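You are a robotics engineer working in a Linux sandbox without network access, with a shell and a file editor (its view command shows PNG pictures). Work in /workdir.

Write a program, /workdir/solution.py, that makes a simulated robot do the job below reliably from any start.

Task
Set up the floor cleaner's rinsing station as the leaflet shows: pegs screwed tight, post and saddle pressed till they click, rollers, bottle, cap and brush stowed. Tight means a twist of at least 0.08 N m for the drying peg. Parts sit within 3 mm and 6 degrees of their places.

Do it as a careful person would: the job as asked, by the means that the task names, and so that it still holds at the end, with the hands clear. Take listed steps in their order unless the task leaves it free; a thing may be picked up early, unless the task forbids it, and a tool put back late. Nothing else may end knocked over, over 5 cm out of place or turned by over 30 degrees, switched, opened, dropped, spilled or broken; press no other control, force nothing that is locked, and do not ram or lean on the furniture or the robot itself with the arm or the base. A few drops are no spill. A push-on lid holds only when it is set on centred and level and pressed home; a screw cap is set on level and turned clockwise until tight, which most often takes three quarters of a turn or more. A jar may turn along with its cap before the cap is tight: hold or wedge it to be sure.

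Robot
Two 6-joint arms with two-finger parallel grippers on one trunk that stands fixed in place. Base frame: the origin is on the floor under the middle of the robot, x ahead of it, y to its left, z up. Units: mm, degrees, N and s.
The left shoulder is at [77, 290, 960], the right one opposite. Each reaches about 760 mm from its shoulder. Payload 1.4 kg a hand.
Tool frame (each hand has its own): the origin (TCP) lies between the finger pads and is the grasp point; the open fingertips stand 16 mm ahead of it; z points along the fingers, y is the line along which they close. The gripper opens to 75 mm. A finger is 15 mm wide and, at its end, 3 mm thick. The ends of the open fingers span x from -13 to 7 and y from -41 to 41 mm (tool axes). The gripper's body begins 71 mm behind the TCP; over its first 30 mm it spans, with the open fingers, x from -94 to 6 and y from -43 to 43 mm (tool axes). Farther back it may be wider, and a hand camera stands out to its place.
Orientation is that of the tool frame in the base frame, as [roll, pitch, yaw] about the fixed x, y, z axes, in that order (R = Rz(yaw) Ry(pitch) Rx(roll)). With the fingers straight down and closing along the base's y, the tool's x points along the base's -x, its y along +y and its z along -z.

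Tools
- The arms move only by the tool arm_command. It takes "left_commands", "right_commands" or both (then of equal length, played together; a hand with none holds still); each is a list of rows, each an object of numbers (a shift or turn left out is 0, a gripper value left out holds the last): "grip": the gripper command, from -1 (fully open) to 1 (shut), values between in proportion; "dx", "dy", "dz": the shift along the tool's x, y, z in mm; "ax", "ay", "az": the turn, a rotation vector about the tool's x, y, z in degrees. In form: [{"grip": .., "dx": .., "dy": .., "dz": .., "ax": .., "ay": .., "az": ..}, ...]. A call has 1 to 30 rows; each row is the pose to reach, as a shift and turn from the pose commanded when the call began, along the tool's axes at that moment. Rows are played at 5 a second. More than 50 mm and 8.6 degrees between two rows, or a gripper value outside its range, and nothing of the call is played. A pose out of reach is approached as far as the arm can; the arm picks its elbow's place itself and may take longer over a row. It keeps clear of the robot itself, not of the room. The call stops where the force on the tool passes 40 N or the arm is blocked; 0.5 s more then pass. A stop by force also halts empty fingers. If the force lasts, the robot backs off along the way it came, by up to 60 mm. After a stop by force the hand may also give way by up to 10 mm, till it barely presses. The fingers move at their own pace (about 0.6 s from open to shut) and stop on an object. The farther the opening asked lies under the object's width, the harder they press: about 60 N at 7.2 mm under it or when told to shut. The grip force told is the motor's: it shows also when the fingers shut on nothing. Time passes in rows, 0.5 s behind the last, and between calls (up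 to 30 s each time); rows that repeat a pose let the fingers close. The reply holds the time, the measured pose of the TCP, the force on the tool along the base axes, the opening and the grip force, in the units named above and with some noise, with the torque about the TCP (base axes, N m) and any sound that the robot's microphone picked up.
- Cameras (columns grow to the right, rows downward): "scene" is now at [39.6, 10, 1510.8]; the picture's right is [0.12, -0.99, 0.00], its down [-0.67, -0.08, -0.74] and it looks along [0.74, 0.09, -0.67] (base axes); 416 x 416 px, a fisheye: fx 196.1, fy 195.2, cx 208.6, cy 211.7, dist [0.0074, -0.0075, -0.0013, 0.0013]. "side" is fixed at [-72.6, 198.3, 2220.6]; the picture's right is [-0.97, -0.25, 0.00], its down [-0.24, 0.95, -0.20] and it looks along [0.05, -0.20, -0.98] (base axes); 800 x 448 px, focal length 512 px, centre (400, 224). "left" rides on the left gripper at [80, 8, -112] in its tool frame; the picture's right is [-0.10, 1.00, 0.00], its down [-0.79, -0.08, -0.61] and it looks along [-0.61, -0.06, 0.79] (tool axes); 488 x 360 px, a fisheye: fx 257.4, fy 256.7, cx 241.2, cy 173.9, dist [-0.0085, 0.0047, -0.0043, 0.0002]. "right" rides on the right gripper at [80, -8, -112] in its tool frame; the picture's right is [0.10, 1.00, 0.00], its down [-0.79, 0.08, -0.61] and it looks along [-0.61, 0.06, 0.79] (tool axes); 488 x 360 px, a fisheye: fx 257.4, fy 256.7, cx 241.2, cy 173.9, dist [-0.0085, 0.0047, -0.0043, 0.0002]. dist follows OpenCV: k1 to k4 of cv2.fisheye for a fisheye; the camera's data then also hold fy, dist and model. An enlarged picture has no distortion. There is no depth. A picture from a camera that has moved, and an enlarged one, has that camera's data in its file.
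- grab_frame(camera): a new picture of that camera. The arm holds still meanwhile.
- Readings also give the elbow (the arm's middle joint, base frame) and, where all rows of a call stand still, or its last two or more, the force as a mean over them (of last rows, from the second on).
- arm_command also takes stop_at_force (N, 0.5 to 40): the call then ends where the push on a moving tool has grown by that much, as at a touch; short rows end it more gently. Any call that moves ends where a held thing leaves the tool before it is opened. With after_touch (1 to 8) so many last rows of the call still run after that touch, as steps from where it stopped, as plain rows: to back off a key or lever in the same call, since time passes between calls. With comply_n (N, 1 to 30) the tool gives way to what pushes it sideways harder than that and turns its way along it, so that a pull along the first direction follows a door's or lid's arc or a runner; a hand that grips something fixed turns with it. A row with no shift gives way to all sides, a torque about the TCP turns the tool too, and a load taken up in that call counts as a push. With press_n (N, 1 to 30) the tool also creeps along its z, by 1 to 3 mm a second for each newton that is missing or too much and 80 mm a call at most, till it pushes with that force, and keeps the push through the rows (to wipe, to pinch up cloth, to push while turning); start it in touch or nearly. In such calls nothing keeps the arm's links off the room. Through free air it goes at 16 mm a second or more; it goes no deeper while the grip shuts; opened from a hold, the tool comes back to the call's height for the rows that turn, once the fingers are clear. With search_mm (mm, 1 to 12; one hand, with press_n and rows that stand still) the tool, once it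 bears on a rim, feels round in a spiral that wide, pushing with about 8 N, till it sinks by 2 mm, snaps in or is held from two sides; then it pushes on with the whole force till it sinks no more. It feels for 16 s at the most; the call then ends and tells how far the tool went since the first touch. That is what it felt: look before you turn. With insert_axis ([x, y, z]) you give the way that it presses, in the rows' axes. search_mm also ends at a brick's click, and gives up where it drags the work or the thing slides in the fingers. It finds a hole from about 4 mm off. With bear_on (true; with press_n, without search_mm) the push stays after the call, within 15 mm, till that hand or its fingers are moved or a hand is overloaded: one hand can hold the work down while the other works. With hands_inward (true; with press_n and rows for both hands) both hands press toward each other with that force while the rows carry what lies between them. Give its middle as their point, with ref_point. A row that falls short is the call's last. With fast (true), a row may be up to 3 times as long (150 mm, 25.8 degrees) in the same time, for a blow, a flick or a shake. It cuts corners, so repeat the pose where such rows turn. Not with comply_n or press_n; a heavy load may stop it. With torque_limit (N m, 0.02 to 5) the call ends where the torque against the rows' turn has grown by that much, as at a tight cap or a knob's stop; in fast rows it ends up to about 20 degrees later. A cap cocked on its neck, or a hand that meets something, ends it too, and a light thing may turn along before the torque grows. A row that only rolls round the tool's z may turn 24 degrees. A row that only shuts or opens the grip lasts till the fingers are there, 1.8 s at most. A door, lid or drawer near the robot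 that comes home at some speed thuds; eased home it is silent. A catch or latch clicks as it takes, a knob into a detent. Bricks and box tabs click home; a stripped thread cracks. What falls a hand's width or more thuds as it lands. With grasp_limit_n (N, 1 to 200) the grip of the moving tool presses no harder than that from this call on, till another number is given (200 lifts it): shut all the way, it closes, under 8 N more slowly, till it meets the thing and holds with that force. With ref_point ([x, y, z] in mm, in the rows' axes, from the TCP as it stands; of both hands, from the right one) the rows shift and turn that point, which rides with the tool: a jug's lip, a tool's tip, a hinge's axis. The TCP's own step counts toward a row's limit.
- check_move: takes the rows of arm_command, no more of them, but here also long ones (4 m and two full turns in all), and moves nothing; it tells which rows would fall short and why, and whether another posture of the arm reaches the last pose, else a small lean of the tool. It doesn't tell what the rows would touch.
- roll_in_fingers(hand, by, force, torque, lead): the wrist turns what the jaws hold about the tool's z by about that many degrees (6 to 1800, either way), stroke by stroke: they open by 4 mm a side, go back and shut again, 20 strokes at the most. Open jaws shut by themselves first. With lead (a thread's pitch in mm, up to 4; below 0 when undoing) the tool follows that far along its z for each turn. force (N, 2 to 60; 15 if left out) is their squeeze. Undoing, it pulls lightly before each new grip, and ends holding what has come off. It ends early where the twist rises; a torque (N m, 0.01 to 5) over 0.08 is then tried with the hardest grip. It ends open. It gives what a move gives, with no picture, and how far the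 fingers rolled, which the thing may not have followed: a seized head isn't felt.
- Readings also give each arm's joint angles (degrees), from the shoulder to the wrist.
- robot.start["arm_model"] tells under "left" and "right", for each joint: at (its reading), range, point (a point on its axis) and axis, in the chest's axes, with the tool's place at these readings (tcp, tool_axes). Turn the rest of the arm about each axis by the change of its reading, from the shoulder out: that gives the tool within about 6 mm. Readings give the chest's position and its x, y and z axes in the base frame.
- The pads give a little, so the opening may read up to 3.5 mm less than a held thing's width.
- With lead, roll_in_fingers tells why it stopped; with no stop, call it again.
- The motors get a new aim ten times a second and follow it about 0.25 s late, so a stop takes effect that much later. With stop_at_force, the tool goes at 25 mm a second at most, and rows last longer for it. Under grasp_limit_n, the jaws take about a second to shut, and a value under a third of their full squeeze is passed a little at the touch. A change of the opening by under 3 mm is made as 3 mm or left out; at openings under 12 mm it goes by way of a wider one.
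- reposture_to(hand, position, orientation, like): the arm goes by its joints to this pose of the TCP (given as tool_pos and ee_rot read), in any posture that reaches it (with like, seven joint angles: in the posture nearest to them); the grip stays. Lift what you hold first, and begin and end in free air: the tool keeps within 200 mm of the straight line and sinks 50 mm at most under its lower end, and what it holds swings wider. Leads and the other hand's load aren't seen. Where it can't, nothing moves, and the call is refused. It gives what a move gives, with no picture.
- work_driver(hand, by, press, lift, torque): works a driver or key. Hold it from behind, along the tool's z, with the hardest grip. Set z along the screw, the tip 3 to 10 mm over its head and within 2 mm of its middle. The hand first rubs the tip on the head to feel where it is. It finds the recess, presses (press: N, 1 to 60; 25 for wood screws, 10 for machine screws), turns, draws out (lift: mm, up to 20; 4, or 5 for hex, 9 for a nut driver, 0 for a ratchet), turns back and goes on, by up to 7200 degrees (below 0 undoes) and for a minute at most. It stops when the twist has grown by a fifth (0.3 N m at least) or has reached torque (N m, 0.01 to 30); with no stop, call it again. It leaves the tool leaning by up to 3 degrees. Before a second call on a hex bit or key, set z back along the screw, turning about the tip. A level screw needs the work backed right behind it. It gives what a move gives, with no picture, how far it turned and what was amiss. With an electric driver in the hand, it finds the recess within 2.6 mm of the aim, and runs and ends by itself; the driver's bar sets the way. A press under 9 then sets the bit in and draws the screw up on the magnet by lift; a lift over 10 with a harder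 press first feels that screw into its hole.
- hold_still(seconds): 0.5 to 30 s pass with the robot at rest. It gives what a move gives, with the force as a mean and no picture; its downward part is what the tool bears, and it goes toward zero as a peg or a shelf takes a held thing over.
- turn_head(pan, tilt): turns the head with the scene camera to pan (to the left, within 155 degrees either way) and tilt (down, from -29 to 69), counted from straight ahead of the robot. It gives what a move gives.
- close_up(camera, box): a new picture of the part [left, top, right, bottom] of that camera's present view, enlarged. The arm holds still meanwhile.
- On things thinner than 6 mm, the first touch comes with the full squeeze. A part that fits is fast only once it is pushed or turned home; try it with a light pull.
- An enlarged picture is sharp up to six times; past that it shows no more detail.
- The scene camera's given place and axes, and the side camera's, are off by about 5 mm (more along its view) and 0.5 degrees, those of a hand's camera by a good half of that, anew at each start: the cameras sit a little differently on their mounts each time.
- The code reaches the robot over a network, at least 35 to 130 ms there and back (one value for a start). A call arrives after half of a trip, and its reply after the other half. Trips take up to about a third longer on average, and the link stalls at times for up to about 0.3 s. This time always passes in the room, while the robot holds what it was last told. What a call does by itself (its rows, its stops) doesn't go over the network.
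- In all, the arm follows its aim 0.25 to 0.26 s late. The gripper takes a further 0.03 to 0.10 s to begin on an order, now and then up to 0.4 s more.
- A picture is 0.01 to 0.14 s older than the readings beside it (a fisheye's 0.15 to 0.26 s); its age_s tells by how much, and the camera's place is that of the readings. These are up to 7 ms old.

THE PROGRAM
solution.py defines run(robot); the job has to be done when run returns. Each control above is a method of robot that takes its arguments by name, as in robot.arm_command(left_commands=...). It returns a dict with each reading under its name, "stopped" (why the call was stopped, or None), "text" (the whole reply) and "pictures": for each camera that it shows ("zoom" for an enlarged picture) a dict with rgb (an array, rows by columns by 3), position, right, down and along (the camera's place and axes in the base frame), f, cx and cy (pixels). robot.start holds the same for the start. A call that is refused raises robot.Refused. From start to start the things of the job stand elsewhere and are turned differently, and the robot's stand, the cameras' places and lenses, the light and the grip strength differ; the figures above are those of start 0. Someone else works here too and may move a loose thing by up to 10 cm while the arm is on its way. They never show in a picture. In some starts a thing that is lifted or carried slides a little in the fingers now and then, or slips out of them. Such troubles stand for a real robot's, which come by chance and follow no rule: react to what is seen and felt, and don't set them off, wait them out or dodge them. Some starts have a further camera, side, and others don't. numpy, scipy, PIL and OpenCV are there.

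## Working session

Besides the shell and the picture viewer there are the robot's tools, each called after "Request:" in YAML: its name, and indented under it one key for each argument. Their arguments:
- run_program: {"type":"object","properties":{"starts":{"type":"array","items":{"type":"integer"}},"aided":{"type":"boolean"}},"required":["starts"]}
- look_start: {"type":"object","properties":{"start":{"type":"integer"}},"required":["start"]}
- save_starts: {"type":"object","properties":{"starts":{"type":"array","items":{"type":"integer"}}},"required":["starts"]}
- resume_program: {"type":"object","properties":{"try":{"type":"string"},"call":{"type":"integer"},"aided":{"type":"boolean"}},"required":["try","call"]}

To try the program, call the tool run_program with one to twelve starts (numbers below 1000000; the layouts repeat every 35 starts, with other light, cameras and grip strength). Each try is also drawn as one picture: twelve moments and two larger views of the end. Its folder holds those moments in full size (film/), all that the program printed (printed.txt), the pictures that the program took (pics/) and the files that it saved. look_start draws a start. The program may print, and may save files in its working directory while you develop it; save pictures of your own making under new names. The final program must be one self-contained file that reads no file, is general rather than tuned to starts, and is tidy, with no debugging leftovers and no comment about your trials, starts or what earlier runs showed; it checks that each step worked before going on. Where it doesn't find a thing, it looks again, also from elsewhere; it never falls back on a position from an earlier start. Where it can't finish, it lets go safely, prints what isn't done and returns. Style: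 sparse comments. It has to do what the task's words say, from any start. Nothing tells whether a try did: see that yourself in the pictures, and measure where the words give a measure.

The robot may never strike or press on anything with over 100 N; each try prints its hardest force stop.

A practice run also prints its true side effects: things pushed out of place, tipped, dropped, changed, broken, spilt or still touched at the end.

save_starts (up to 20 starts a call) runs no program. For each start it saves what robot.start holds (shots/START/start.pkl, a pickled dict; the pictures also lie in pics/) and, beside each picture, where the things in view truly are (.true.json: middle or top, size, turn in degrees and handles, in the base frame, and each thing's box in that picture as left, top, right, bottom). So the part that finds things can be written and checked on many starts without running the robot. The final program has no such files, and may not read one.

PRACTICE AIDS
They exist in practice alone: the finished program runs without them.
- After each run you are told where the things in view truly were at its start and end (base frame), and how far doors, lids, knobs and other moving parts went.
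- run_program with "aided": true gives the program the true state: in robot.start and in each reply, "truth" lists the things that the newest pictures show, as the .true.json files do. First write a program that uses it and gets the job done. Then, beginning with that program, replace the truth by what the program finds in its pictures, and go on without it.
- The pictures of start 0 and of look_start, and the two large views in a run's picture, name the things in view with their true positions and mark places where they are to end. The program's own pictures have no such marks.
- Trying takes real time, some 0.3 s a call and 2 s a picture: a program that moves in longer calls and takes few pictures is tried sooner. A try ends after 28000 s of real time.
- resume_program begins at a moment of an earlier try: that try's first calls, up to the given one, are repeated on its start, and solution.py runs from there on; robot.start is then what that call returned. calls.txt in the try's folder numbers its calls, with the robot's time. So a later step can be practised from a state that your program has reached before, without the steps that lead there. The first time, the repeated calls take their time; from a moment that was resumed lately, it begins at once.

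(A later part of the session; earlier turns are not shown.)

```bash
cd /workdir && cat src/h_job.py
```

```text
# ---------------------------------------------------------------- the job

STEADY = (1.5, 1.5, 0.01, 0.01, 0.01, 0.7)
MOUNTED = (0.5, 0.5, 0.4, 0.2, 0.2, 0.3)
RELEASED = (2, 2, 4, 2, 2, 2)
GRIPPED = (1.2, 0.7, 1.2, 0.7, 1.2, 1)
SLID = (6, 1.5, 8, 4, 8, 3)
SWUNG = (10, 1.5, 14, 5, 25, 4)
ATTEMPTS = 6
PITCH, FIRM_STROKES = 2.0, 3
GAZES = ((0, 60), (0, 53), (-8, 65), (8, 60))
SQUARE = np.array(list(itertools.product((-1, 1), (-1, 1), [0])))


class Job:
    def __init__(self, robot):
        self.robot, self.arms = robot, [Arm(robot, hand) for hand in SIDE]
        self.kit, self.things = [Thing(kind) for kind in KIT], []
        self.foot = self.kit[KIT.index(FOOT)]
        self.placed, self.failures = {0: self.foot}, collections.Counter()
        self.doubtful = {thing for thing in self.kit if thing.kind.grips}
        self.scene = self.tabletop = self.origin = None

    def all(self, kind):
        return [thing for thing in self.things if thing.kind is kind]

    def others(self, part):
        return [thing for thing in self.things if not part or part.frame not in thing.frame.chain()]

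    def undone(self):
        return [step for step in STEPS if step not in self.placed]

    def seat(self, step):
        _, host, place = STEPS[step]
        return Frame(pose(place), self.placed[host].frame)

    def partner(self, arm):
        return self.arms[1 - self.arms.index(arm)]

    # ---- looking

    def limbs(self, view):
        return [body for arm in self.arms
                for body in arm.bodies() + (arm.link_bodies() if view.frame is not arm.camera.frame else [])]

    def look(self, arm, part, spreads, hosts=(), around=None):
        """Measures a part, its hosts and the hands together. Of several spreads, a wider one has to fit clearly better."""
        points = part.corners if around is None else np.vstack([part.corners, around + 60 * SQUARE])
        watchers = [other for other in self.arms
                    if other is not arm and self.foot in hosts and norm(other.goal - other.parking) > 3]
        views = [camera.view(points) for camera in (arm.camera, self.scene, *(other.camera for other in watchers))]
        best = None
        for spread in spreads:
            pivot = inv(part.frame.local)[:3, 3] if part is arm.held else part.shape.middle
            fit = Fit([part.frame.loosen(spread, pivot)] + [each.loosen() for each in (arm, *watchers)]
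                      + [host.frame.loosen(MOUNTED if host.frame.parent else STEADY) for host in hosts])
            for thing in (*hosts, part):
                fit.add(thing, [(view, self.things + self.limbs(view)) for view in views])
            if best is None or fit.cost < best[0].cost - 4:
                best = fit, {frame: frame.local for frame in fit.frames}
            for frame in fit.frames:
                frame.local = frame.prior
        fit, found = best
        self.last_fit = fit, views  # DEV
        if fit.support(part) < 0.35 or self.foot in hosts and max(fit.support(host) for host in hosts) < 0.3:
            return False
        for frame, local in found.items():
            frame.local = local
        for each in (arm, *watchers):
            each.learn(fit.spread(each.frame))
        return True

    def calibrate(self, arm):
        """Finds the hand camera's seat from the fingertips, and the arm's errors from views of the foot."""
        arm.open()
        view = arm.camera.view(apply(arm.tool, [(-10, -45, 0), (-10, 45, 0)]), 8)
        hand, fingers = arm.bodies()
        Fit([arm.camera.frame.loosen((2.5, 2.5, 3.5, 0.3, 0.3, 0.3))]).add(fingers, [(view, [hand])])
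        for q in varied(viewpoints(arm, self.foot.middle, self.things, 240, 360), 7):
            self.travel(arm, q)
            self.look(arm, self.foot, [STEADY])
        arm.lookout = lookout(arm, self.foot.middle + Z * 50, self.things)
        self.travel(arm, arm.parking)

    def get_bearings(self):
        """Finds the table and the kit, and squares the head's camera and the arms with them."""
        for pan, tilt in GAZES:
            self.robot.turn_head(pan=pan, tilt=tilt)
            self.scene = Camera(self.robot, 'scene', self.robot.grab_frame(camera='scene')['pictures']['scene'])
            view = self.scene.mosaic()
            self.tabletop, self.things = find_tabletop(view), []
            self.pick_out(Evidence(view, self.tabletop, self.limbs(view)))
            if all(thing in self.things for thing in self.kit if not thing.kind.grips):
                break
        self.require(self.foot)
        landmarks = [thing for thing in self.things if thing.kind in (FOOT, PLATE, TROUGH, ROLLER, BOTTLE)]
        fit = Fit([view.frame.loosen((0.01, 0.01, 6, 0.5, 0.5, 0.01))]
                  + [thing.frame.loosen((20, 20, 0.2, 0.1, 0.1, 2)) for thing in landmarks])
        for thing in landmarks:
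            fit.add(thing, [(view, self.things)], roam=False)
        for arm in self.arms:
            self.calibrate(arm)

    def require(self, thing):
        if thing not in self.things:
            raise Trouble(f'cannot find the {thing.kind.name}')

    def appearance(self, thing):
        return station(frozenset(self.placed)) if thing is self.foot else thing.kind

    def hints(self, thing):
        """Poses worth checking besides those that the pictures suggest: where it last was, and its seats."""
        seats = [self.seat(step).world for step in self.undone()
                 if STEPS[step][0] is thing.kind and self.placed.get(STEPS[step][1]) in self.things]
        return seats + ([] if thing.pose is None else [thing.pose])

    def pick_out(self, overview):
        """Looks for all missing things in the head's view."""
        for thing in self.kit:
            if thing not in self.things:
                match = find(self.appearance(thing), [overview], self.others(thing), self.hints(thing))
                if match.merit > 0.5 and match.colour > (0.03 if thing.kind.grips else 0.15):
                    thing.frame.local = match.pose
                    self.things.append(thing)

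    def peek(self, point, reach, obstacles):
        """A free hand's view of a place, from another side than the head's."""
        def merit(option):
            arm, q = option
            eye = (arm.frames(q)[6] @ arm.camera.frame.local)[:3, 3]
            parallax = angle_between(eye - point, self.scene.frame.world[:3, 3] - point)
            return unhidden(eye, point + 12 * SQUARE, obstacles).mean() + min(parallax, 45) / 60 - norm(q - arm.q) / 400

        busy = [body for arm in self.arms if arm.held for body in arm.bodies() + arm.link_bodies()]
        options = [(arm, q) for arm in self.arms if not arm.held
                   for q in viewpoints(arm, point, self.things + busy, 220, 380)[:12]]
        if not options:
            return []
        arm, q = max(options, key=merit)
        if not self.partner(arm).held:
            self.travel(self.partner(arm), self.partner(arm).parking)
        self.travel(arm, q)
        view = arm.camera.view(point + reach * SQUARE)
        limbs, view.frame = self.limbs(view), Frame(view.frame.world)
        return [Evidence(view, self.tabletop, limbs)]

    def inspect(self, part, overview, last):
        """Makes sure of a part with a hand's camera. If it is not where it seemed to be, searches the table."""
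        others, hints = self.others(part), self.hints(part)
        places = [(part.middle, 30 + part.shape.size / 2)] * 2 if part in self.things else []
        around = [last, self.foot.middle, *(tray.middle for tray in self.all(TRAY)), *(self.foot.middle + 130 * SQUARE)]
        for point, reach in places + [(np.r_[p[:2], TABLE + 30], 130) for p in around]:
            match = find(part.kind, self.peek(point, reach, others) + [overview], others, hints)
            if match.merit > 0.45 and match.colour > 0.05 and match.support > 0.42:
                part.frame.local, self.things = match.pose, others + [part]
                self.doubtful.remove(part)
                return
        self.things = others

    def note_sockets(self):
        """Slender parts that stand on a tray do so in sockets, which stay behind as obstacles."""
        for part, tray in itertools.product(self.things, self.all(TRAY)):
            base = part.pose[:3, 3]
            if (part.kind in SLENDER and part.pose[2, 2] > 0.95 and tray.shape.distance(apply(inv(tray.pose), [base])) < 6
                    and all(norm(socket.pose[:3, 3] - base) > 10 for socket in self.all(SOCKET))):
                self.things.append(Thing(SOCKET, pose(base)))
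                self.things[-1].frame.attach(tray.frame)

    def survey(self):
        """Checks that all things are where they were, and finds those that are not."""
        view = self.scene.mosaic()
        overview = Evidence(view, self.tabletop, self.limbs(view))
        movable = [thing for thing in self.kit if not thing.fast and all(arm.held is not thing for arm in self.arms)]
        last = {thing: (self.foot if thing.pose is None else thing).middle for thing in movable}
        for group in ([t for t in movable if not t.kind.grips], [t for t in movable if t.kind.grips]):
            for thing in group:
                if thing in self.things and (thing in self.doubtful or not self.confirm(thing, overview)):
                    self.forget(thing)
            self.pick_out(overview)
            self.require(self.foot)
        for part in sorted(self.doubtful.intersection(movable), key=lambda part: last[part][1]):
            self.inspect(part, overview, last[part])
        self.note_sockets()

    def confirm(self, thing, overview):
        match = appraise(self.appearance(thing), thing.pose, [overview.given(self.others(thing))], STEADY)
        return match.seen < 0.35 or match.support > 0.3 and match.colour > -0.15

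    def forget(self, thing):
        self.things.remove(thing)
        if thing.kind.grips:
            thing.frame.attach(None)
            self.doubtful.add(thing)
            self.placed = {step: part for step, part in self.placed.items() if part is not thing}

    # ---- moving

    def travel(self, arm, goal):
        if norm(arm.goal - goal) > 0.5:
            other = self.partner(arm)
            obstacles = self.others(arm.held) + other.bodies() + other.link_bodies()
            for path, pace in zip(route(arm, goal, obstacles), (25, 35, 20)):
                if len(path):
                    arm.follow(path, pace)

    def reach(self, arm, T):
        """Takes one hand to a pose, and the other to its lookout or out of the way."""
        other = self.partner(arm)
        here, there = (SIDE[other.hand] * (p[1, 3] - self.foot.middle[1]) > 125 for p in (arm.tool, T))
        self.travel(other, other.parking if here or there else other.lookout)
        self.travel(arm, arm.solve(T))
        self.travel(other, other.parking if there else other.lookout)

    def grip(self, arm, part, grasp):
        arm.open(opening_for(grasp.width))
        self.reach(arm, part.pose @ grasp.tool @ shift(z=-APPROACH))
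        if not self.look(arm, part, [STANDING, LEANING]):
            raise Trouble(f'the {part.kind.name} is not where it was')
        for back in (0.85 * APPROACH, 0):
            arm.glide(part.pose @ grasp.tool @ shift(z=-back))
            arm.settle(1.0)
        arm.close(part.kind.squeeze)
        if not -6 < arm.opening - grasp.width < (12 if grasp.rolled else 4):
            raise Trouble(f'the fingers missed the {part.kind.name}')
        arm.held, arm.sounds, self.origin = part, '', part.pose
        part.frame.attach(arm.frame)
        part.frame.local = shift(y=(inv(grasp.tool) - part.frame.local)[1, 3]) @ part.frame.local

    def let_go(self, arm):
        if arm.held:
            arm.held.frame.attach(None)
            arm.held = None
        arm.open(opening_for(arm.opening))
        path = arm.solve(line(arm.target, arm.target @ shift(z=-APPROACH)))
        arm.follow(path[:np.cumprod(arm.slack(path) > -2).sum()], 15)
        arm.trim = np.zeros(6)

    def holding_costs(self, arm, T, final=False):
        grasp = grasp_table([(inv(arm.held.frame.local), arm.opening, 0, False)])
        return grasp_costs(arm, arm.held.kind, T, grasp, self.others(arm.held), final)[:, 0]

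    def spare_spot(self, arm):
        """Where the held part can go for the time being: back where it came from, or else on to a tray."""
        spots = [self.origin, *free_spots(arm.held, self.all(TRAY), self.others(arm.held))]
        return min(spots, key=lambda T: self.holding_costs(arm, T).min() + 2 * (T is not self.origin))

    def hover(self, arm, seat, final=False):
        """Carries the held part over a seat. Gives the tool's pose as a function of the part's height above it."""
        part, costs = arm.held, self.holding_costs(arm, seat.world, final)
        q = arm.solve(seat.world @ part.kind.turns @ inv(part.frame.local))
        margin = np.minimum(arm.slack(q), room_round(arm, q, arm.opening + 6, self.others(part)).min(1))
        if margin.max() < -1:
            raise Trouble(f'the {part.kind.name} lies awkwardly in the fingers')
        spin = part.kind.turns[np.argmin(np.minimum(costs, 100 - margin))]

        def above(level):
            return shift(z=level) @ seat.world @ spin @ inv(part.frame.local)

        self.reach(arm, above(part.kind.entry + HOVER if final else LIFT))
        return above

    def set_down(self, arm, spot):
        part, tray = arm.held, min(self.all(TRAY), key=lambda t: norm(t.middle - spot[:3, 3]))
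        above = self.hover(arm, Frame(spot))
        for level in (LIFT, 22):
            arm.glide(above(level), 6)
            arm.settle(1.0)
            self.look(arm, part, [GRIPPED, SLID, SWUNG], [tray], apply(spot, part.shape.middle))
        arm.glide(above(-2), 4)
        if part.kind in SLENDER and part.pose[2, 3] > spot[2, 3] + 8:
            arm.play(arm.solve(pose(SPIRAL) @ above(-2)))
        self.let_go(arm)
        part.frame.local = spot
        if not self.look(arm, part, [STANDING]):
            raise Trouble(f'the {part.kind.name} did not stay where it was put')

    def insert(self, arm, seat, hosts):
        """Lines the held part up by sight and lets it down, circling a little where it catches."""
        part, entry = arm.held, arm.held.kind.entry
        above = self.hover(arm, seat, final=True)

        def caught(level):
            return not arm.clicked and part.pose[2, 3] - seat.world[2, 3] > max(level + 3, part.kind.proud)

        for _ in range(3):
            for level in (entry + HOVER, entry + 6):
                arm.glide(above(level), 6)
                arm.settle(1.0)
                if not self.look(arm, part, [GRIPPED, SLID, SWUNG], hosts, seat.world[:3, 3]):
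                    raise Trouble(f'cannot line up the {part.kind.name}')
            arm.glide(above(entry + 2), 3)
            arm.settle(0.6)
            for level in (entry - 10, -3):
                arm.glide(above(level), 4)
                print('   level', level, 'height %.1f' % (part.pose - seat.world)[2, 3], gap(arm.target, arm.tool)[:2], arm.wrench[:3])  # DEV
                if caught(level):
                    arm.play(arm.solve(pose(SPIRAL) @ above(level)))
                    print('   wiggled, height %.1f' % (part.pose - seat.world)[2, 3])  # DEV
                if caught(level):
                    break
            else:
                return
        arm.glide(above(entry + HOVER), 6)
        raise Trouble(f'the {part.kind.name} does not go in')

    def press_home(self, arm, most):
        with contextlib.suppress(Trouble):
            for newtons in (6, 11, 16, *range(20, most + 1, 3)):
                if not arm.clicked:
                    arm.press(newtons)
                    print('   press', newtons, arm.wrench[:3], gap(arm.tool, arm.target).round(), arm.sounds)  # DEV
            arm.relax()
        return arm.clicked

    def screw_home(self, arm, seat):
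        """Turns the part clockwise stroke by stroke, till it has held against the fingers several times."""
        part, width, start, axis = arm.held, arm.opening, arm.tool, seat.world[:3, 3]

        def orbit(angles, drop=0.0):
            return arm.solve(pose(axis - Z * drop) @ turn(np.outer(angles, Z)) @ pose(-axis) @ start)

        def limit(angles):
            q = orbit(angles)
            free = (arm.slack(q) > 2) & (room_round(arm, q, width + 14, self.others(part)).min(1) > 3)
            return angles[max(np.cumprod(free).sum() - 1, 0)]

        first, last = limit(np.arange(0, 61, 5)), limit(np.arange(0, -61, -5))
        angle, end, firm, resisted, to_go = 0, last, False, 0, 360 * (part.pose[2, 3] - axis[2]) / PITCH
        while first > last and to_go > -900:
            arm.follow(orbit(np.linspace(angle, end, 20), 4), 28)
            to_go -= angle - end
            twist = (arm.wrench[3:] + np.cross(arm.tool[:3, 3] - axis, arm.wrench[:3]) / 1000)[2]
            strain = twist + 0.15 * gap(arm.target, arm.tool)[5]
            resisted += firm and strain > 0.3
            print('   stroke %.0f' % to_go, firm, resisted, 'twist %.2f %.2f' % (twist, strain), gap(arm.target, arm.tool).round(1), arm.wrench[:3], arm.opening, arm.reading['grip_force'], arm.sounds)  # DEV
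            if resisted == FIRM_STROKES:
                break
            # Firm strokes are kept short, or the fingers would roll off a peg that no longer turns.
            firm = to_go < -180 or to_go < 270 and strain > 0.19
            angle = min(first, max(last + 30, 15)) if firm else first
            arm.open(width + 14)
            arm.follow(orbit(np.linspace(end, angle, 20)), 38)
            end = max(last, angle - 30) if firm else last
            arm.settle(1.0)
            arm.close(40 if firm else 15)
            if abs(arm.opening - width) > 2:
                raise Trouble(f'lost hold of the {part.kind.name}')
        part.frame.local = inv(arm.tool) @ seat.world
        return resisted == FIRM_STROKES

    # ---- the steps

    def fetch(self, part, seat):
        """Takes a part up in a grasp that serves its seat, setting it down on the way to change grasp if need be."""
        for _ in range(5):
            arm, grasp, spot = next_move(self.arms, part, seat.world, self.all(TRAY), self.others(part))
            self.grip(arm, part, grasp)
            if spot is None:
                return arm
            arm.glide(shift(z=LIFT) @ arm.target, 6)
            self.set_down(arm, spot)
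        raise Trouble(f'no good grasp on the {part.kind.name}')

    def mount(self, step):
        kind, host, _ = STEPS[step]
        seat, hosts = self.seat(step), [self.foot] + ([self.placed[host]] if host else [])
        loose = [thing for thing in self.all(kind) if thing not in self.placed.values()]
        if not loose:
            raise Trouble(f'cannot find the {kind.name}')
        arm = next((arm for arm in self.arms if arm.held), None)
        part = arm.held if arm else min(loose, key=lambda t: (not sits(t, seat, kind.proud), t.middle[0]))
        if part.kind is not kind:
            raise Trouble(f'the {kind.name} comes before the {part.kind.name}')
        if arm or kind.fastening or not sits(part, seat):
            self.doubtful.add(part)
            if not arm:
                arm = self.fetch(part, seat)
                if not sits(part, seat, kind.proud):
                    arm.glide(shift(z=LIFT) @ arm.target, 6)
            if not sits(part, seat, kind.proud):
                self.insert(arm, seat, hosts)
            self.secure(arm, seat, hosts, self.failures[step])
            self.doubtful.remove(part)
        part.frame.local = seat.world
        part.frame.attach(self.foot.frame)
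        self.placed[step] = part

    def secure(self, arm, seat, hosts, attempt):
        """Fastens the held part if it needs that, lets go of it and checks that it is home."""
        part, fastening = arm.held, arm.held.kind.fastening
        try:
            clicked = fastening == 'click' and self.press_home(arm, min(23 + 6 * attempt, 32))
            tight = fastening == 'screw' and self.screw_home(arm, seat)
        finally:
            self.let_go(arm)
        home = self.look(arm, part, [RELEASED], hosts, seat.world[:3, 3]) and sits(part, seat)
        print('   SEATED', part.kind.name, clicked or tight, (inv(seat.world) @ part.pose)[:3, 3], part.pose[:2, 2] * 57.3)  # DEV
        if not (clicked or home and (tight or not fastening)):
            raise Trouble(f'the {part.kind.name} is not home yet')
        part.fast = clicked or tight

    def withdraw(self, put_back):
        """Takes the hands out of the work. One that still holds its part waits over where it took it."""
        for arm in sorted(self.arms, key=lambda arm: not arm.held):
            if arm.held:
                arm.relax()
                arm.close(arm.held.kind.squeeze)
                if arm.opening > 3 and put_back:
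                    self.set_down(arm, self.spare_spot(arm))
                elif arm.opening > 3:
                    self.hover(arm, Frame(self.spare_spot(arm)))
                    continue
            if arm.held or arm.opening < 3 or room_round(arm, arm.q[None], arm.opening, self.things).min() < 12:
                self.let_go(arm)
            self.travel(arm, arm.parking)

    def work(self):
        while max(self.failures.values(), default=0) < ATTEMPTS:
            step = min(self.undone(), default=None)
            try:
                self.withdraw(put_back=self.failures[step] % 2 == 0)
                if any(arm.lookout is None for arm in self.arms):
                    self.get_bearings()
                self.survey()
                if not self.undone():
                    return
                if self.undone()[0] != step:
                    step = self.undone()[0]
                    self.failures[step] += 1
                print('STEP', step, STEPS[step][0].name, self.robot.n)  # DEV
                self.mount(step)
                for arm in self.arms:
                    arm.mishaps.clear()
            except (Trouble, self.robot.Refused) as trouble:
                print('Looking again:', trouble)
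                self.failures[step] += 1
                for arm in self.arms:
                    arm.mishaps.append(arm.q)

    def clear_hands(self):
        """Puts back what is still held, or else lowers it on to what lies beneath, and parks the arms."""
        with contextlib.suppress(Trouble, self.robot.Refused):
            return self.withdraw(put_back=True)
        for arm in self.arms:
            with contextlib.suppress(Trouble, self.robot.Refused):
                if arm.held:
                    drop = Relief(self.others(arm.held)).clearance(arm.held.shape, arm.held.pose)
                    arm.glide(shift(z=-drop) @ arm.target, 6)
            with contextlib.suppress(Trouble, self.robot.Refused):
                self.let_go(arm)
                self.travel(arm, arm.parking)


def sits(part, seat, proud=2.5):
    """Whether a part is in its seat, standing no more than so much proud of it."""
    x, y, z = apply(inv(seat.world), part.pose[:3, 3])
    askew = 0 if part.kind.round else min(angle_between(part.pose[:3, 0], s * seat.world[:3, 0]) for s in (1, -1))
    return math.hypot(x, y) < 5.5 and -4 < z < proud and max(askew, angle_between(part.pose[:3, 2], Z)) < 5


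def run(robot):
    job = Job(robot)
    try:
        job.work()
    finally:
        job.clear_hands()
    undone = ', '.join(STEPS[step][0].name for step in job.undone())
    print(f'Not done: {undone}' if undone else 'The rinsing station is set up.')
```

```bash
cd /workdir && cat src/g_plan.py src/c_parts.py
```

```text
# ---------------------------------------------------------------- planning

APPROACH, LIFT, HOVER = 65.0, 32.0, 22.0
CHANCE = np.random.default_rng(1)
SPIRAL = np.array([rot(Z * 60 * k) @ X * min(1 + k / 4, 17 - k) for k in range(18)])


def free_space(obstacles, points):
    flat = points.reshape(-1, 3)
    room = np.full(len(flat), 80.0)
    for body in obstacles:
        low, high = body.corners.min(0) - 75, body.corners.max(0) + 75
        near = np.flatnonzero((flat[:, 2] < high[2]) & (flat[:, 1] > low[1]) & (flat[:, 1] < high[1])
                              & (flat[:, 0] > low[0]) & (flat[:, 0] < high[0]))
        if len(near):
            room[near] = np.minimum(room[near], body.shape.distance(apply(inv(body.pose), flat[near])))
    return room.reshape(points.shape[:-1])


def room_round(arm, q, opening, obstacles, load=None):
    """The free space round each ball of the arm and round its load, for many postures."""
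    frames, balls = arm.frames(q), arm_balls(arm.hand, opening)
    if load:
        outposts = apply(load.frame.local, load.shape.outposts)
        balls[6] = np.vstack([balls[6], np.c_[outposts, np.full(len(outposts), 2.0)]])
    points = np.concatenate([apply(frames[k], b[:, :3]) for k, b in balls.items()], axis=1)
    radii = np.concatenate([b[:, 3] for b in balls.values()])
    return np.minimum(free_space(obstacles, points), points[..., 2] - TABLE) - radii


def raised(arm, q, heights):
    """Postures with the tool so much higher, leant outward as far as the reach requires."""
    T = arm.frames(q)[6]
    across = np.cross(unit((T[:3, 3] - ARM_BASE[arm.hand]) * (1, 1, 0)), Z)
    leant = rot(np.arange(0, 60, 2)[:, None] * across) @ T[:3, :3]
    postures = [q]
    for height in heights[1:]:
        options = arm.solve(pose(T[:3, 3] + Z * height, leant))
        reached = np.flatnonzero(arm.slack(options) >= min(arm.slack(q), 2))
        if not len(reached):
            break
        postures.append(options[reached[0]])
    return np.array(postures)


def route(arm, goal, obstacles):
    """The lowest way up, across and down that keeps clear of everything, as three paths of joint angles."""
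    def room(path):
        return np.minimum(room_round(arm, path, arm.opening, obstacles, arm.held).min(1), body_room(arm.hand, path) - 6)

    up, down = (raised(arm, q, np.arange(0, 300, 15)) for q in (arm.goal, goal))
    up, down = (path[:np.cumprod(r > min(r[0] - 3, 2)).sum()] for path in (up, down) for r in [room(path)])
    best, best_room = None, 2.0
    for i, j in sorted(itertools.product(range(0, len(up), 2), range(0, len(down), 2)), key=lambda k: sum(k) + max(k)):
        count = 3 + int(np.abs(down[j] - up[i]).sum() / 4)
        across = np.linspace(up[i], down[j], count)
        least = room(across).min()
        if least > best_room:
            best, best_room = (up[1:i + 1], across, down[:j][::-1]), least
        if least > min(16, count + 2):
            break
    if best is None:
        raise Trouble(f'no clear way for the {arm.hand} arm')
    return best


def opening_for(width):
    return np.minimum(width + 20, FULL_OPENING)


def grasp_table(rows):
    """Grasps by the tool's pose in the part's frame. A rolled one only serves to draw a part nearer."""
    return np.rec.array(rows, dtype=[('tool', float, (4, 4)), ('width', float), ('cost', float), ('rolled', bool)])


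@functools.cache
def grasps_of(kind):
    variants = [(0, short) for short in (0, 4, 8, 12)]
    if not kind.round:
        variants += [(s * roll, short + roll / 4) for s in (1, -1) for roll in (10, 18, 25, 32) for short in (7, 11)]
    rows = []
    for (height, azimuth, width, cost), lean in itertools.product(kind.grips, range(-180, 180, 10)):
        balls = arm_balls('left', width)[6]
        for roll, short in variants:
            tool = tool_pose((0, 0, height), azimuth, lean) @ turn(X * roll) @ shift(x=3, z=-short)
            if roll or (kind.shape.distance(apply(tool, balls[:, :3])) - balls[:, 3]).min() > -1:
                rows.append((tool, width, cost + 0.008 * short ** 2 + abs(roll) / 6, roll != 0))
    return grasp_table(rows)


def grasp_costs(arm, kind, T, grasps, obstacles, final=False):
    """How awkward each grasp is on a part at pose T, for each of the turns in which the part looks the same."""
    tools = T @ kind.turns[:, None] @ grasps.tool
    cost, downward = np.full(tools.shape[:2], np.inf), tools[..., 2, 2] < -0.2
    tools, openings = tools[downward], np.broadcast_to(opening_for(grasps.width), cost.shape)[downward]
    stages = [arm.solve(tools @ shift(z=-back)) for back in (0, 0.4 * APPROACH, APPROACH)]
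    lifted = arm.solve(shift(z=kind.entry + HOVER if final else LIFT) @ tools)
    slack = np.min([arm.slack(q) for q in stages + [lifted]], axis=0)
    effort = np.where(slack > 2, 4 * np.exp(-np.abs(slack) / 6), np.inf)
    effort += 2 * (1 + tools[:, 2, 2]) + (stages[0][:, 5] / 160) ** 2
    effort += sum(2 * np.exp(-((stages[0] - q) ** 2).sum(1) / 900) for q in arm.mishaps)
    if final and kind.fastening == 'click' and len(tools):
        effort += np.clip(3 - arm.slack(stages[0] - yielding(arm.hand, stages[0], 24 * UPWARD)) / 2, 0, 10)
    obstacles = obstacles + [Thing(kind, T)]
    for q, opening in itertools.product(stages, set(openings)):
        k = np.flatnonzero(np.isfinite(effort) & (openings == opening))
        if len(k):
            room = np.sort(room_round(arm, q[k], opening, obstacles), axis=1)[:, :12]
            effort[k] += np.where(room[:, 0] > 1.5, 4 * np.exp(-np.abs(room) / 4).mean(1), np.inf)
    cost[downward] = effort
    return cost


class Stop:
    """A pose on a part's way, with what it costs each arm to hold the part there."""

    def __init__(self, arms, kind, grasps, T, obstacles, final=False):
        self.pose, self.kind, self.grasps, self.final, self.costs = T, kind, grasps, final, {}
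        for arm in arms:
            cost = grasp_costs(arm, kind, T, grasps, obstacles, final)
            if final and kind.fastening == 'screw':
                cost = (np.roll(cost, 1, axis=0) + cost + np.roll(cost, -1, axis=0)) / 3
            self.costs[arm] = cost.min(0), cost.argmin(0)

    def move_to(self, other):
        """The cost, arm and grasp of the best single move from here to the other stop."""
        same_rest = not other.final and self.pose[2, :3] @ other.pose[2, :3] > 0.95
        own = np.where(self.grasps.rolled & (not same_rest), np.inf, self.grasps.cost)
        totals = {arm: own + costs + other.costs[arm][0] for arm, (costs, _) in self.costs.items()}
        arm = min(totals, key=lambda arm: totals[arm].min())
        k = np.argmin(totals[arm])
        grasp = self.grasps[[k]][0]
        grasp.tool = self.kind.turns[self.costs[arm][1][k]] @ grasp.tool
        return totals[arm][k] + (0 if other.final else 3), arm, grasp


def free_spots(part, trays, obstacles):
    """Poses on the trays in which the part can be set down, upright or lying as it does."""
    kind, up = part.kind, part.pose[2, :3]
    if kind.round and abs(up[2]) < 0.7:
        face = unit(up * (1, 1, 0))
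    else:
        face = np.sign(up) * (np.abs(up) == np.abs(up).max())
    rests = [ON_FACE if kind in SLENDER else UPRIGHT]
    if face[2] < 0.5:
        rests.append(pose(R=Rotation.align_vectors([Z], [face])[0].as_matrix()))
    if face[2] < -0.5:
        rests.append(ON_FACE)
    grid = np.array(list(itertools.product(range(-100, 101, 20), range(-120, 121, 20), [TRAY_FLOOR])), float)
    others = [body for body in obstacles if body not in trays]
    for tray, rest in itertools.product(trays, rests):
        for yaw in range(0, 360 if abs(rest[2, 2]) < 0.5 else 1 if kind.round else 180, 30):
            places = apply(tray.pose, grid)
            T = pose(places) @ kind.resting(rest, yaw, 0, 0, 0)
            outposts = apply(T, kind.shape.outposts)
            to_rim = (tray.shape.high[:2] - np.abs(apply(inv(tray.pose), outposts)[..., :2])).min((1, 2))
            room = np.minimum(free_space(others, outposts).min(1), 2 * to_rim - 15)
            for favourite in ((370, 0), (370, tray.middle[1])):
                merit = np.minimum(room, 50) - np.linalg.norm(places[:, :2] - favourite, axis=1) / 3
                k = np.argmax(np.where(room > 14, merit, -np.inf))
                if room[k] > 14:
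                    yield T[k]


def next_move(arms, part, seat, trays, obstacles):
    """The arm, the grasp and, unless the part can go straight to its seat, the spot to set it down on."""
    def ends(grasps):
        return Stop(arms, part.kind, grasps, part.pose, obstacles), Stop(arms, part.kind, grasps, seat, obstacles, True)

    every = grasps_of(part.kind)
    start, end = ends(every)
    best = *start.move_to(end), None
    useful = np.isfinite([costs for stop in (start, end) for costs, _ in stop.costs.values()]).any(0)
    for grasps, enough in ((every[useful], 9), (every[useful | ~every.rolled], 25)):
        if best[0] < enough or not len(grasps):
            break
        start, end = ends(grasps)
        stops = [Stop(arms, part.kind, grasps, T, obstacles) for T in free_spots(part, trays, obstacles)]
        onward = {stop: stop.move_to(end)[0] for stop in stops}
        handy = sorted(stops, key=onward.get)[:12]
        for stop in stops:
            cost, arm, grasp = start.move_to(stop)
            if cost < best[0]:
                cost += min([onward[stop]] + [stop.move_to(other)[0] + onward[other] for other in handy])
            if cost < best[0]:
                best = cost, arm, grasp, stop.pose
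    if not np.isfinite(best[0]):
        raise Trouble(f'no way to take the {part.kind.name} to its place')
    return best[1:]


def viewpoints(arm, point, obstacles, near, far):
    """Many free postures from which the hand camera sees a point."""
    azimuth, lean, roll, distance = CHANCE.uniform((-90, -25, -25, near), (90, 50, 25, far), (3000, 4)).T[..., None]
    azimuth += heading(point - ARM_BASE[arm.hand])
    tools = turn(Z * azimuth) @ turn(Y * -lean) @ pose(R=DOWN) @ turn(X * roll)
    tools[:, :3, 3] = point - (tools @ arm.camera.frame.local @ pose(distance * unit((0, -0.3, 1))))[:, :3, 3]
    q = arm.solve(tools)
    q = q[(arm.slack(q) > 4) & (tools[:, 0, 3] > 200) & (tools[:, 2, 3] > TABLE + 180)]
    return q[room_round(arm, q, FULL_OPENING, obstacles).min(1) > 25]


def varied(postures, count):
    chosen, apart = [], np.full(len(postures), np.inf)
    for _ in range(min(count, len(postures))):
        chosen.append(postures[np.argmax(apart)])
        apart = np.minimum(apart, np.linalg.norm((postures - chosen[-1]) * (2, 1, 1, 1, 1, 0.5), axis=1))
    return sorted(chosen, key=lambda q: q[5])


def lookout(arm, point, obstacles):
    """A posture well aside from which the idle arm watches the other one work."""
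    q = viewpoints(arm, point, obstacles, 400, 560)
    tools = arm.frames(q)[6]
    aside = (SIDE[arm.hand] * (apply(tools, arm_balls(arm.hand, FULL_OPENING)[6][:, :3]) - point)[..., 1]).min(1)
    merit = np.minimum(aside, 270) - 0.2 * np.abs(tools[:, 0, 3] - point[0]) - 0.2 * np.abs(tools[:, 2, 3] - 1000)
    return q[np.argmax(merit)] if len(q) and aside[np.argmax(merit)] > 230 else arm.parking


# ---------------------------------------------------------------- the robot's body and the kit

FULL_OPENING = 75.0
FINGER = ((-69, -93, 7, 27), (-55, -93, 7, 27), (-44, -60, 7, 21), (-29, -37.5, 7, 12.5), (-9, -25.7, 7, 6),
          (10, -12, 7, 3), (16, -4.5, 5.5, 2.7))
HAND = Shape(box(-95, 8, -45, 45, -91, -56), lathe([(30, -200), (30, -91)], x=-44))
LINKS = {1: Shape(box(-25, 25, -30, 30, -40, 300)),
         2: Shape(box(-30, 60, -33, 33, -30, 80), box(60, 215, -22, 22, 22, 82), box(215, 275, -33, 33, 33, 87)),
         3: Shape(box(0, 70, -33, 33, -47, 20), box(35, 95, -27, 27, -101, -47)),
         6: Shape(box(0, 70, -8, 8, -117, -103), box(65, 97, -20, 20, -128, -96))}


def finger_shape(opening):
    w = opening / 2
    shape = Shape(*[Solid([(x0, x1, *sorted((s * w, s * (w + thick))), 0.01, z) for z, x0, x1, thick in FINGER], steps=1)
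                    for s in (1, -1)])
    shape.creases[:] = False
    return shape


def arm_balls(hand, opening):
    """Balls (x, y, z, radius) that cover the arm, by the number of the frame that carries them."""
    rows = ((14, 2, (-4, 4)), (7, 2, (-12, -3, 5)), (-2, 2.5, (-18, -7, 4)), (-12, 4, (-24, -10, 4)),
            (-24, 6, (-30, -14, 2)), (-38, 10, (-42, -22, -1)), (-58, 15, (-80, -55, -30, -5)))
    tool = [(x, s * (opening / 2 + r), z, r) for s in (1, -1) for z, r, xs in rows for x in xs]
    tool += [(x, y, -80, 19) for x in (-80, -56, -32, -7) for y in (-32, 0, 32)]
    tool += [(-44, 0, -118, 34), (-82, 0, -103, 21), (-44, 0, -166, 44), (80, 8 * SIDE[hand], -112, 21),
             (50, 0, -110, 12), (20, 0, -108, 12)]
    return {6: np.array(tool), 3: np.array([(0, 0, 0, 48), (68, 0, -74, 46)]),
            2: np.array([(x, 0, 55, 42) for x in (70, 130, 190)])}


HAND_HULL = np.array([(-39, 0, -166, 45), (82, 0, -120, 26)] + [
    (x, s * y, z, r) for s in (1, -1) for x, y, z, r in ((-78, 48, -59, 29), (-11, 38, -55, 39), (-4, 32, 2, 26))])


def body_room(hand, q):
    """How far the hand is from the robot's shelf, and from its own shoulder and upper arm."""
    def beyond(*excess):
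        return np.linalg.norm(np.maximum(excess, 0), axis=0) + np.minimum(np.max(excess, axis=0), 0)

    frames = arm_frames(hand, q)
    points = np.concatenate([apply(frames[6], HAND_HULL[:, :3]), apply(frames[3], [(70, 0, -76)])], axis=1)
    (x, y, z), (a, b, c) = points.T, apply(inv(frames[1]), points).T
    room = np.min([beyond(x - 149, np.abs(y) - 424, z - 849), beyond(np.hypot(x - 60, np.abs(y) - 300) - 44, z - 998),
                   beyond(np.hypot(a - 21, b) - 20, -c)], axis=0)
    return (room.T - np.r_[HAND_HULL[:, 3], 38]).min(1)


TABLE, TRAY_FLOOR = 740.0, 4.0
UPRIGHT, INVERTED, ON_FACE, ON_EDGE = (turn(v) for v in (Z * 0, X * 180, X * 90, Y * 90))


class Kind:
    """A sort of thing. Grips are (height, azimuth, width, cost); entry is how deep it goes into or over its host."""

    def __init__(self, name, solids, rests=(UPRIGHT,), grips=(), squeeze=30, entry=0, fastening=None):
        self.name, self.shape, self.rests = name, Shape(*solids), rests
        self.grips, self.squeeze, self.entry, self.fastening = grips, squeeze, entry, fastening
        self.proud = {None: np.clip(entry / 4, 3, 9), 'click': 5, 'screw': 8}[fastening]
        self.round = all(solid.steps == 8 for solid in solids)
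        self.turns = turn(np.arange(0, 360, 20 if self.round else 180)[:, None] * Z)

    def difference(self, A, B):
        """How far two poses lie apart, leaving aside turns that do not show."""
        points = self.shape.corners * ((0, 0, 1) if self.round else 1)
        turns = self.turns if self.grips else self.turns[:1]
        return np.linalg.norm(apply(A @ turns, points) - apply(B, points), axis=2).max(1).min()

    def resting(self, rest, yaw, x, y, floor):
        T = turn(Z * yaw) @ rest
        middle = apply(T, self.shape.middle)
        return shift(x - middle[0], y - middle[1], floor - apply(T, self.shape.corners)[:, 2].min()) @ T


TRAY = Kind('tray', [block(280, 330, 15, [(0, 0), (0, 12), (4, TRAY_FLOOR)], 'tray')])
SOCKET = Kind('socket', [lathe([(11, 0), (11, 20), (7.5, 20), (7.5, 0.1)], 'tray')])
LEAFLET = Kind('leaflet', [block(420, 3, 0, [(0, 0), (0, 300)], 'print')], (turn(X * -28),))
FOOT = Kind('station foot', [
    block(264, 216, 15.4, [(0, 4.4), (0, 15), (3, 18)], 'grey'), box(-40, 40, -40, 40, 0, 4.4),
    *[lathe([(16, 18), (16, 31.9), (8, 32), (6.4, 30.4), (6.4, 18.1)], 'pale', x, 64) for x in (-92, 92)],
    block(47, 37, 5, [(0, 18), (0, 41.7), (1.1, 41.8), (3.2, 39.7), (3.2, 18.1)], 'grey', 0, 68),
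    lathe([(26.9, 18), (26.9, 35.9), (25.6, 36), (23.8, 34.2), (23.8, 18.1)], 'grey', -46, 2),
    lathe([(11.8, 18), (11.8, 50), (10.1, 50), (7.9, 47.8), (7.9, 18.1)], 'grey', 46, 2),
    block(246.8, 65, 4.8, [(0, 18), (0, 27.7), (2.7, 25), (2.7, 18.1)], 'grey', 0, -68)])
TROUGH = Kind('rinsing trough', [block(240, 58, 5, [(1.5, 0), (0, 1.5), (0, 42), (2.8, 39.6), (2.8, 4)], 'dark')],
              (UPRIGHT, ON_FACE), [(31, 0, 58, 0)], entry=10)
PLATE = Kind('scrubbing plate', [
    block(232, 50, 3.2, [(1, 0), (0, 1), (0, 5.8)], 'teal'),
    block(30, 14, 3.5, [(0, 5.8), (0, 49.6), (2.4, 52)], 'teal')],
    (UPRIGHT,), [(42, 0, 14, 0), (42, 90, 30, 1)], entry=38)
PEG = Kind('drying peg', [lathe([(4.5, 0), (6, 1.5), (6, 12), (9, 12), (9, 88.4), (5.5, 92)], 'pale')],
           (UPRIGHT, ON_FACE), [(76, 0, 18, 0), (40, 0, 18, 3)], squeeze=25, entry=12, fastening='screw')
POST = Kind('parking post', [
    block(40, 30, 4.5, [(1.8, 0), (0, 1.8), (0, 111.5)], 'dark'),
    block(28, 20, 3.3, [(0, 111.5), (0, 124), (2, 126)], 'dark'),
    *[box(-8, 8, -15.05, 15.05, z - 1.15, z + 1.15) for z in (71, 79, 87)]],
    (UPRIGHT, ON_FACE, ON_EDGE),
    [(z, *across, cost) for z, cost in ((94, 0), (60, 1.5), (22, 2)) for across in ((0, 30), (90, 40))],
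    squeeze=60, entry=24, fastening='click')
SADDLE = Kind('parking saddle', [
    block(39.2, 31.2, 7, [(5.7, 14.5), (5.7, 2.3), (3.4, 0), (0, 0), (0, 15)], 'teal'),
    block(56, 31, 4, [(2, 15), (0, 17), (0, 24.7)], 'teal'),
    *[block(10, 31, 3.3, [(0, 24.7), (0, 43), (3, 46)], 'teal', x) for x in (-23, 23)]],
    (UPRIGHT, ON_FACE, ON_EDGE, INVERTED), [(20, 0, 31, 0), (30, 90, 56, 0), (4, 90, 39, 3)],
    squeeze=60, entry=14.5, fastening='click')
ROLLER = Kind('roller', [
    lathe([(10, 2.5), (12.5, 0), (25.5, 0), (25.5, 2.5)], 'teal'),
    lathe([(26, 2.5), (28, 7), (28, 132), (26, 136.5), (10, 136.5), (10, 60)], 'pile'),
    lathe([(25.5, 60), (25.5, 139), (12.5, 139), (10, 136.5), (10, 61)], 'teal')],
    (UPRIGHT, ON_FACE), [(118, 0, 56, 0), (75, 0, 56, 3)], squeeze=25, entry=80)
BOTTLE = Kind('bottle', [
    lathe([(20, 0), (23, 3), (23, 84.2), (13, 99.6)], 'label'), lathe([(13, 99.6), (13, 117.5), (11.5, 119)], 'dark')],
    (UPRIGHT, ON_FACE), [(74, 0, 46, 0), (116, 0, 26, 1), (40, 0, 46, 3)], squeeze=25, entry=18)
CAP = Kind('measuring cap', [lathe([(14, 19), (14, 2), (16, 0), (17.5, 0), (17.5, 20.5), (16, 22)], 'orange')],
           (UPRIGHT, ON_FACE, INVERTED), [(15, 0, 35, 0)], squeeze=15, entry=19)
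BRUSH = Kind('brush', [lathe([(5, 0), (7, 2), (7, 93.3)], 'yellow'), lathe([(11.7, 93.3), (11.7, 134)], 'pale')],
             (UPRIGHT, ON_FACE), [(115, 0, 23, 0), (50, 0, 14, 4)], squeeze=20, entry=32)

KIT = (TRAY, TRAY, FOOT, LEAFLET, PLATE, TROUGH, ROLLER, ROLLER, BOTTLE, POST, SADDLE, CAP, BRUSH, PEG, PEG)
SLENDER = (PEG, BRUSH)

# The leaflet's steps: the part, the step whose part takes it (0 is the foot), and its place on that host.
STEPS = {1: (TROUGH, 0, (0, -68, 18)), 2: (PLATE, 1, (0, 0, 4)), 3: (PEG, 0, (-92, 64, 20)), 4: (PEG, 0, (92, 64, 20)),
         5: (POST, 0, (0, 68, 18)), 6: (SADDLE, 5, (0, 0, 111.5)), 7: (ROLLER, 3, (0, 0, 12)),
         8: (ROLLER, 4, (0, 0, 12)), 9: (BOTTLE, 0, (-46, 2, 18)), 10: (CAP, 9, (0, 0, 100)),
         11: (BRUSH, 0, (46, 2, 18))}


@functools.cache
def station(steps):
    """The foot with the parts of these steps on it, as one sort of thing."""
    places, solids = {0: np.zeros(3)}, list(FOOT.shape.solids)
    for step, (kind, host, place) in STEPS.items():
        x, y, z = places[step] = places[host] + place
        solids += [Solid(s.sections + (x, x, y, y, 0, z), s.tint, s.steps) for s in kind.shape.solids if step in steps]
    return Kind('station', solids)
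```

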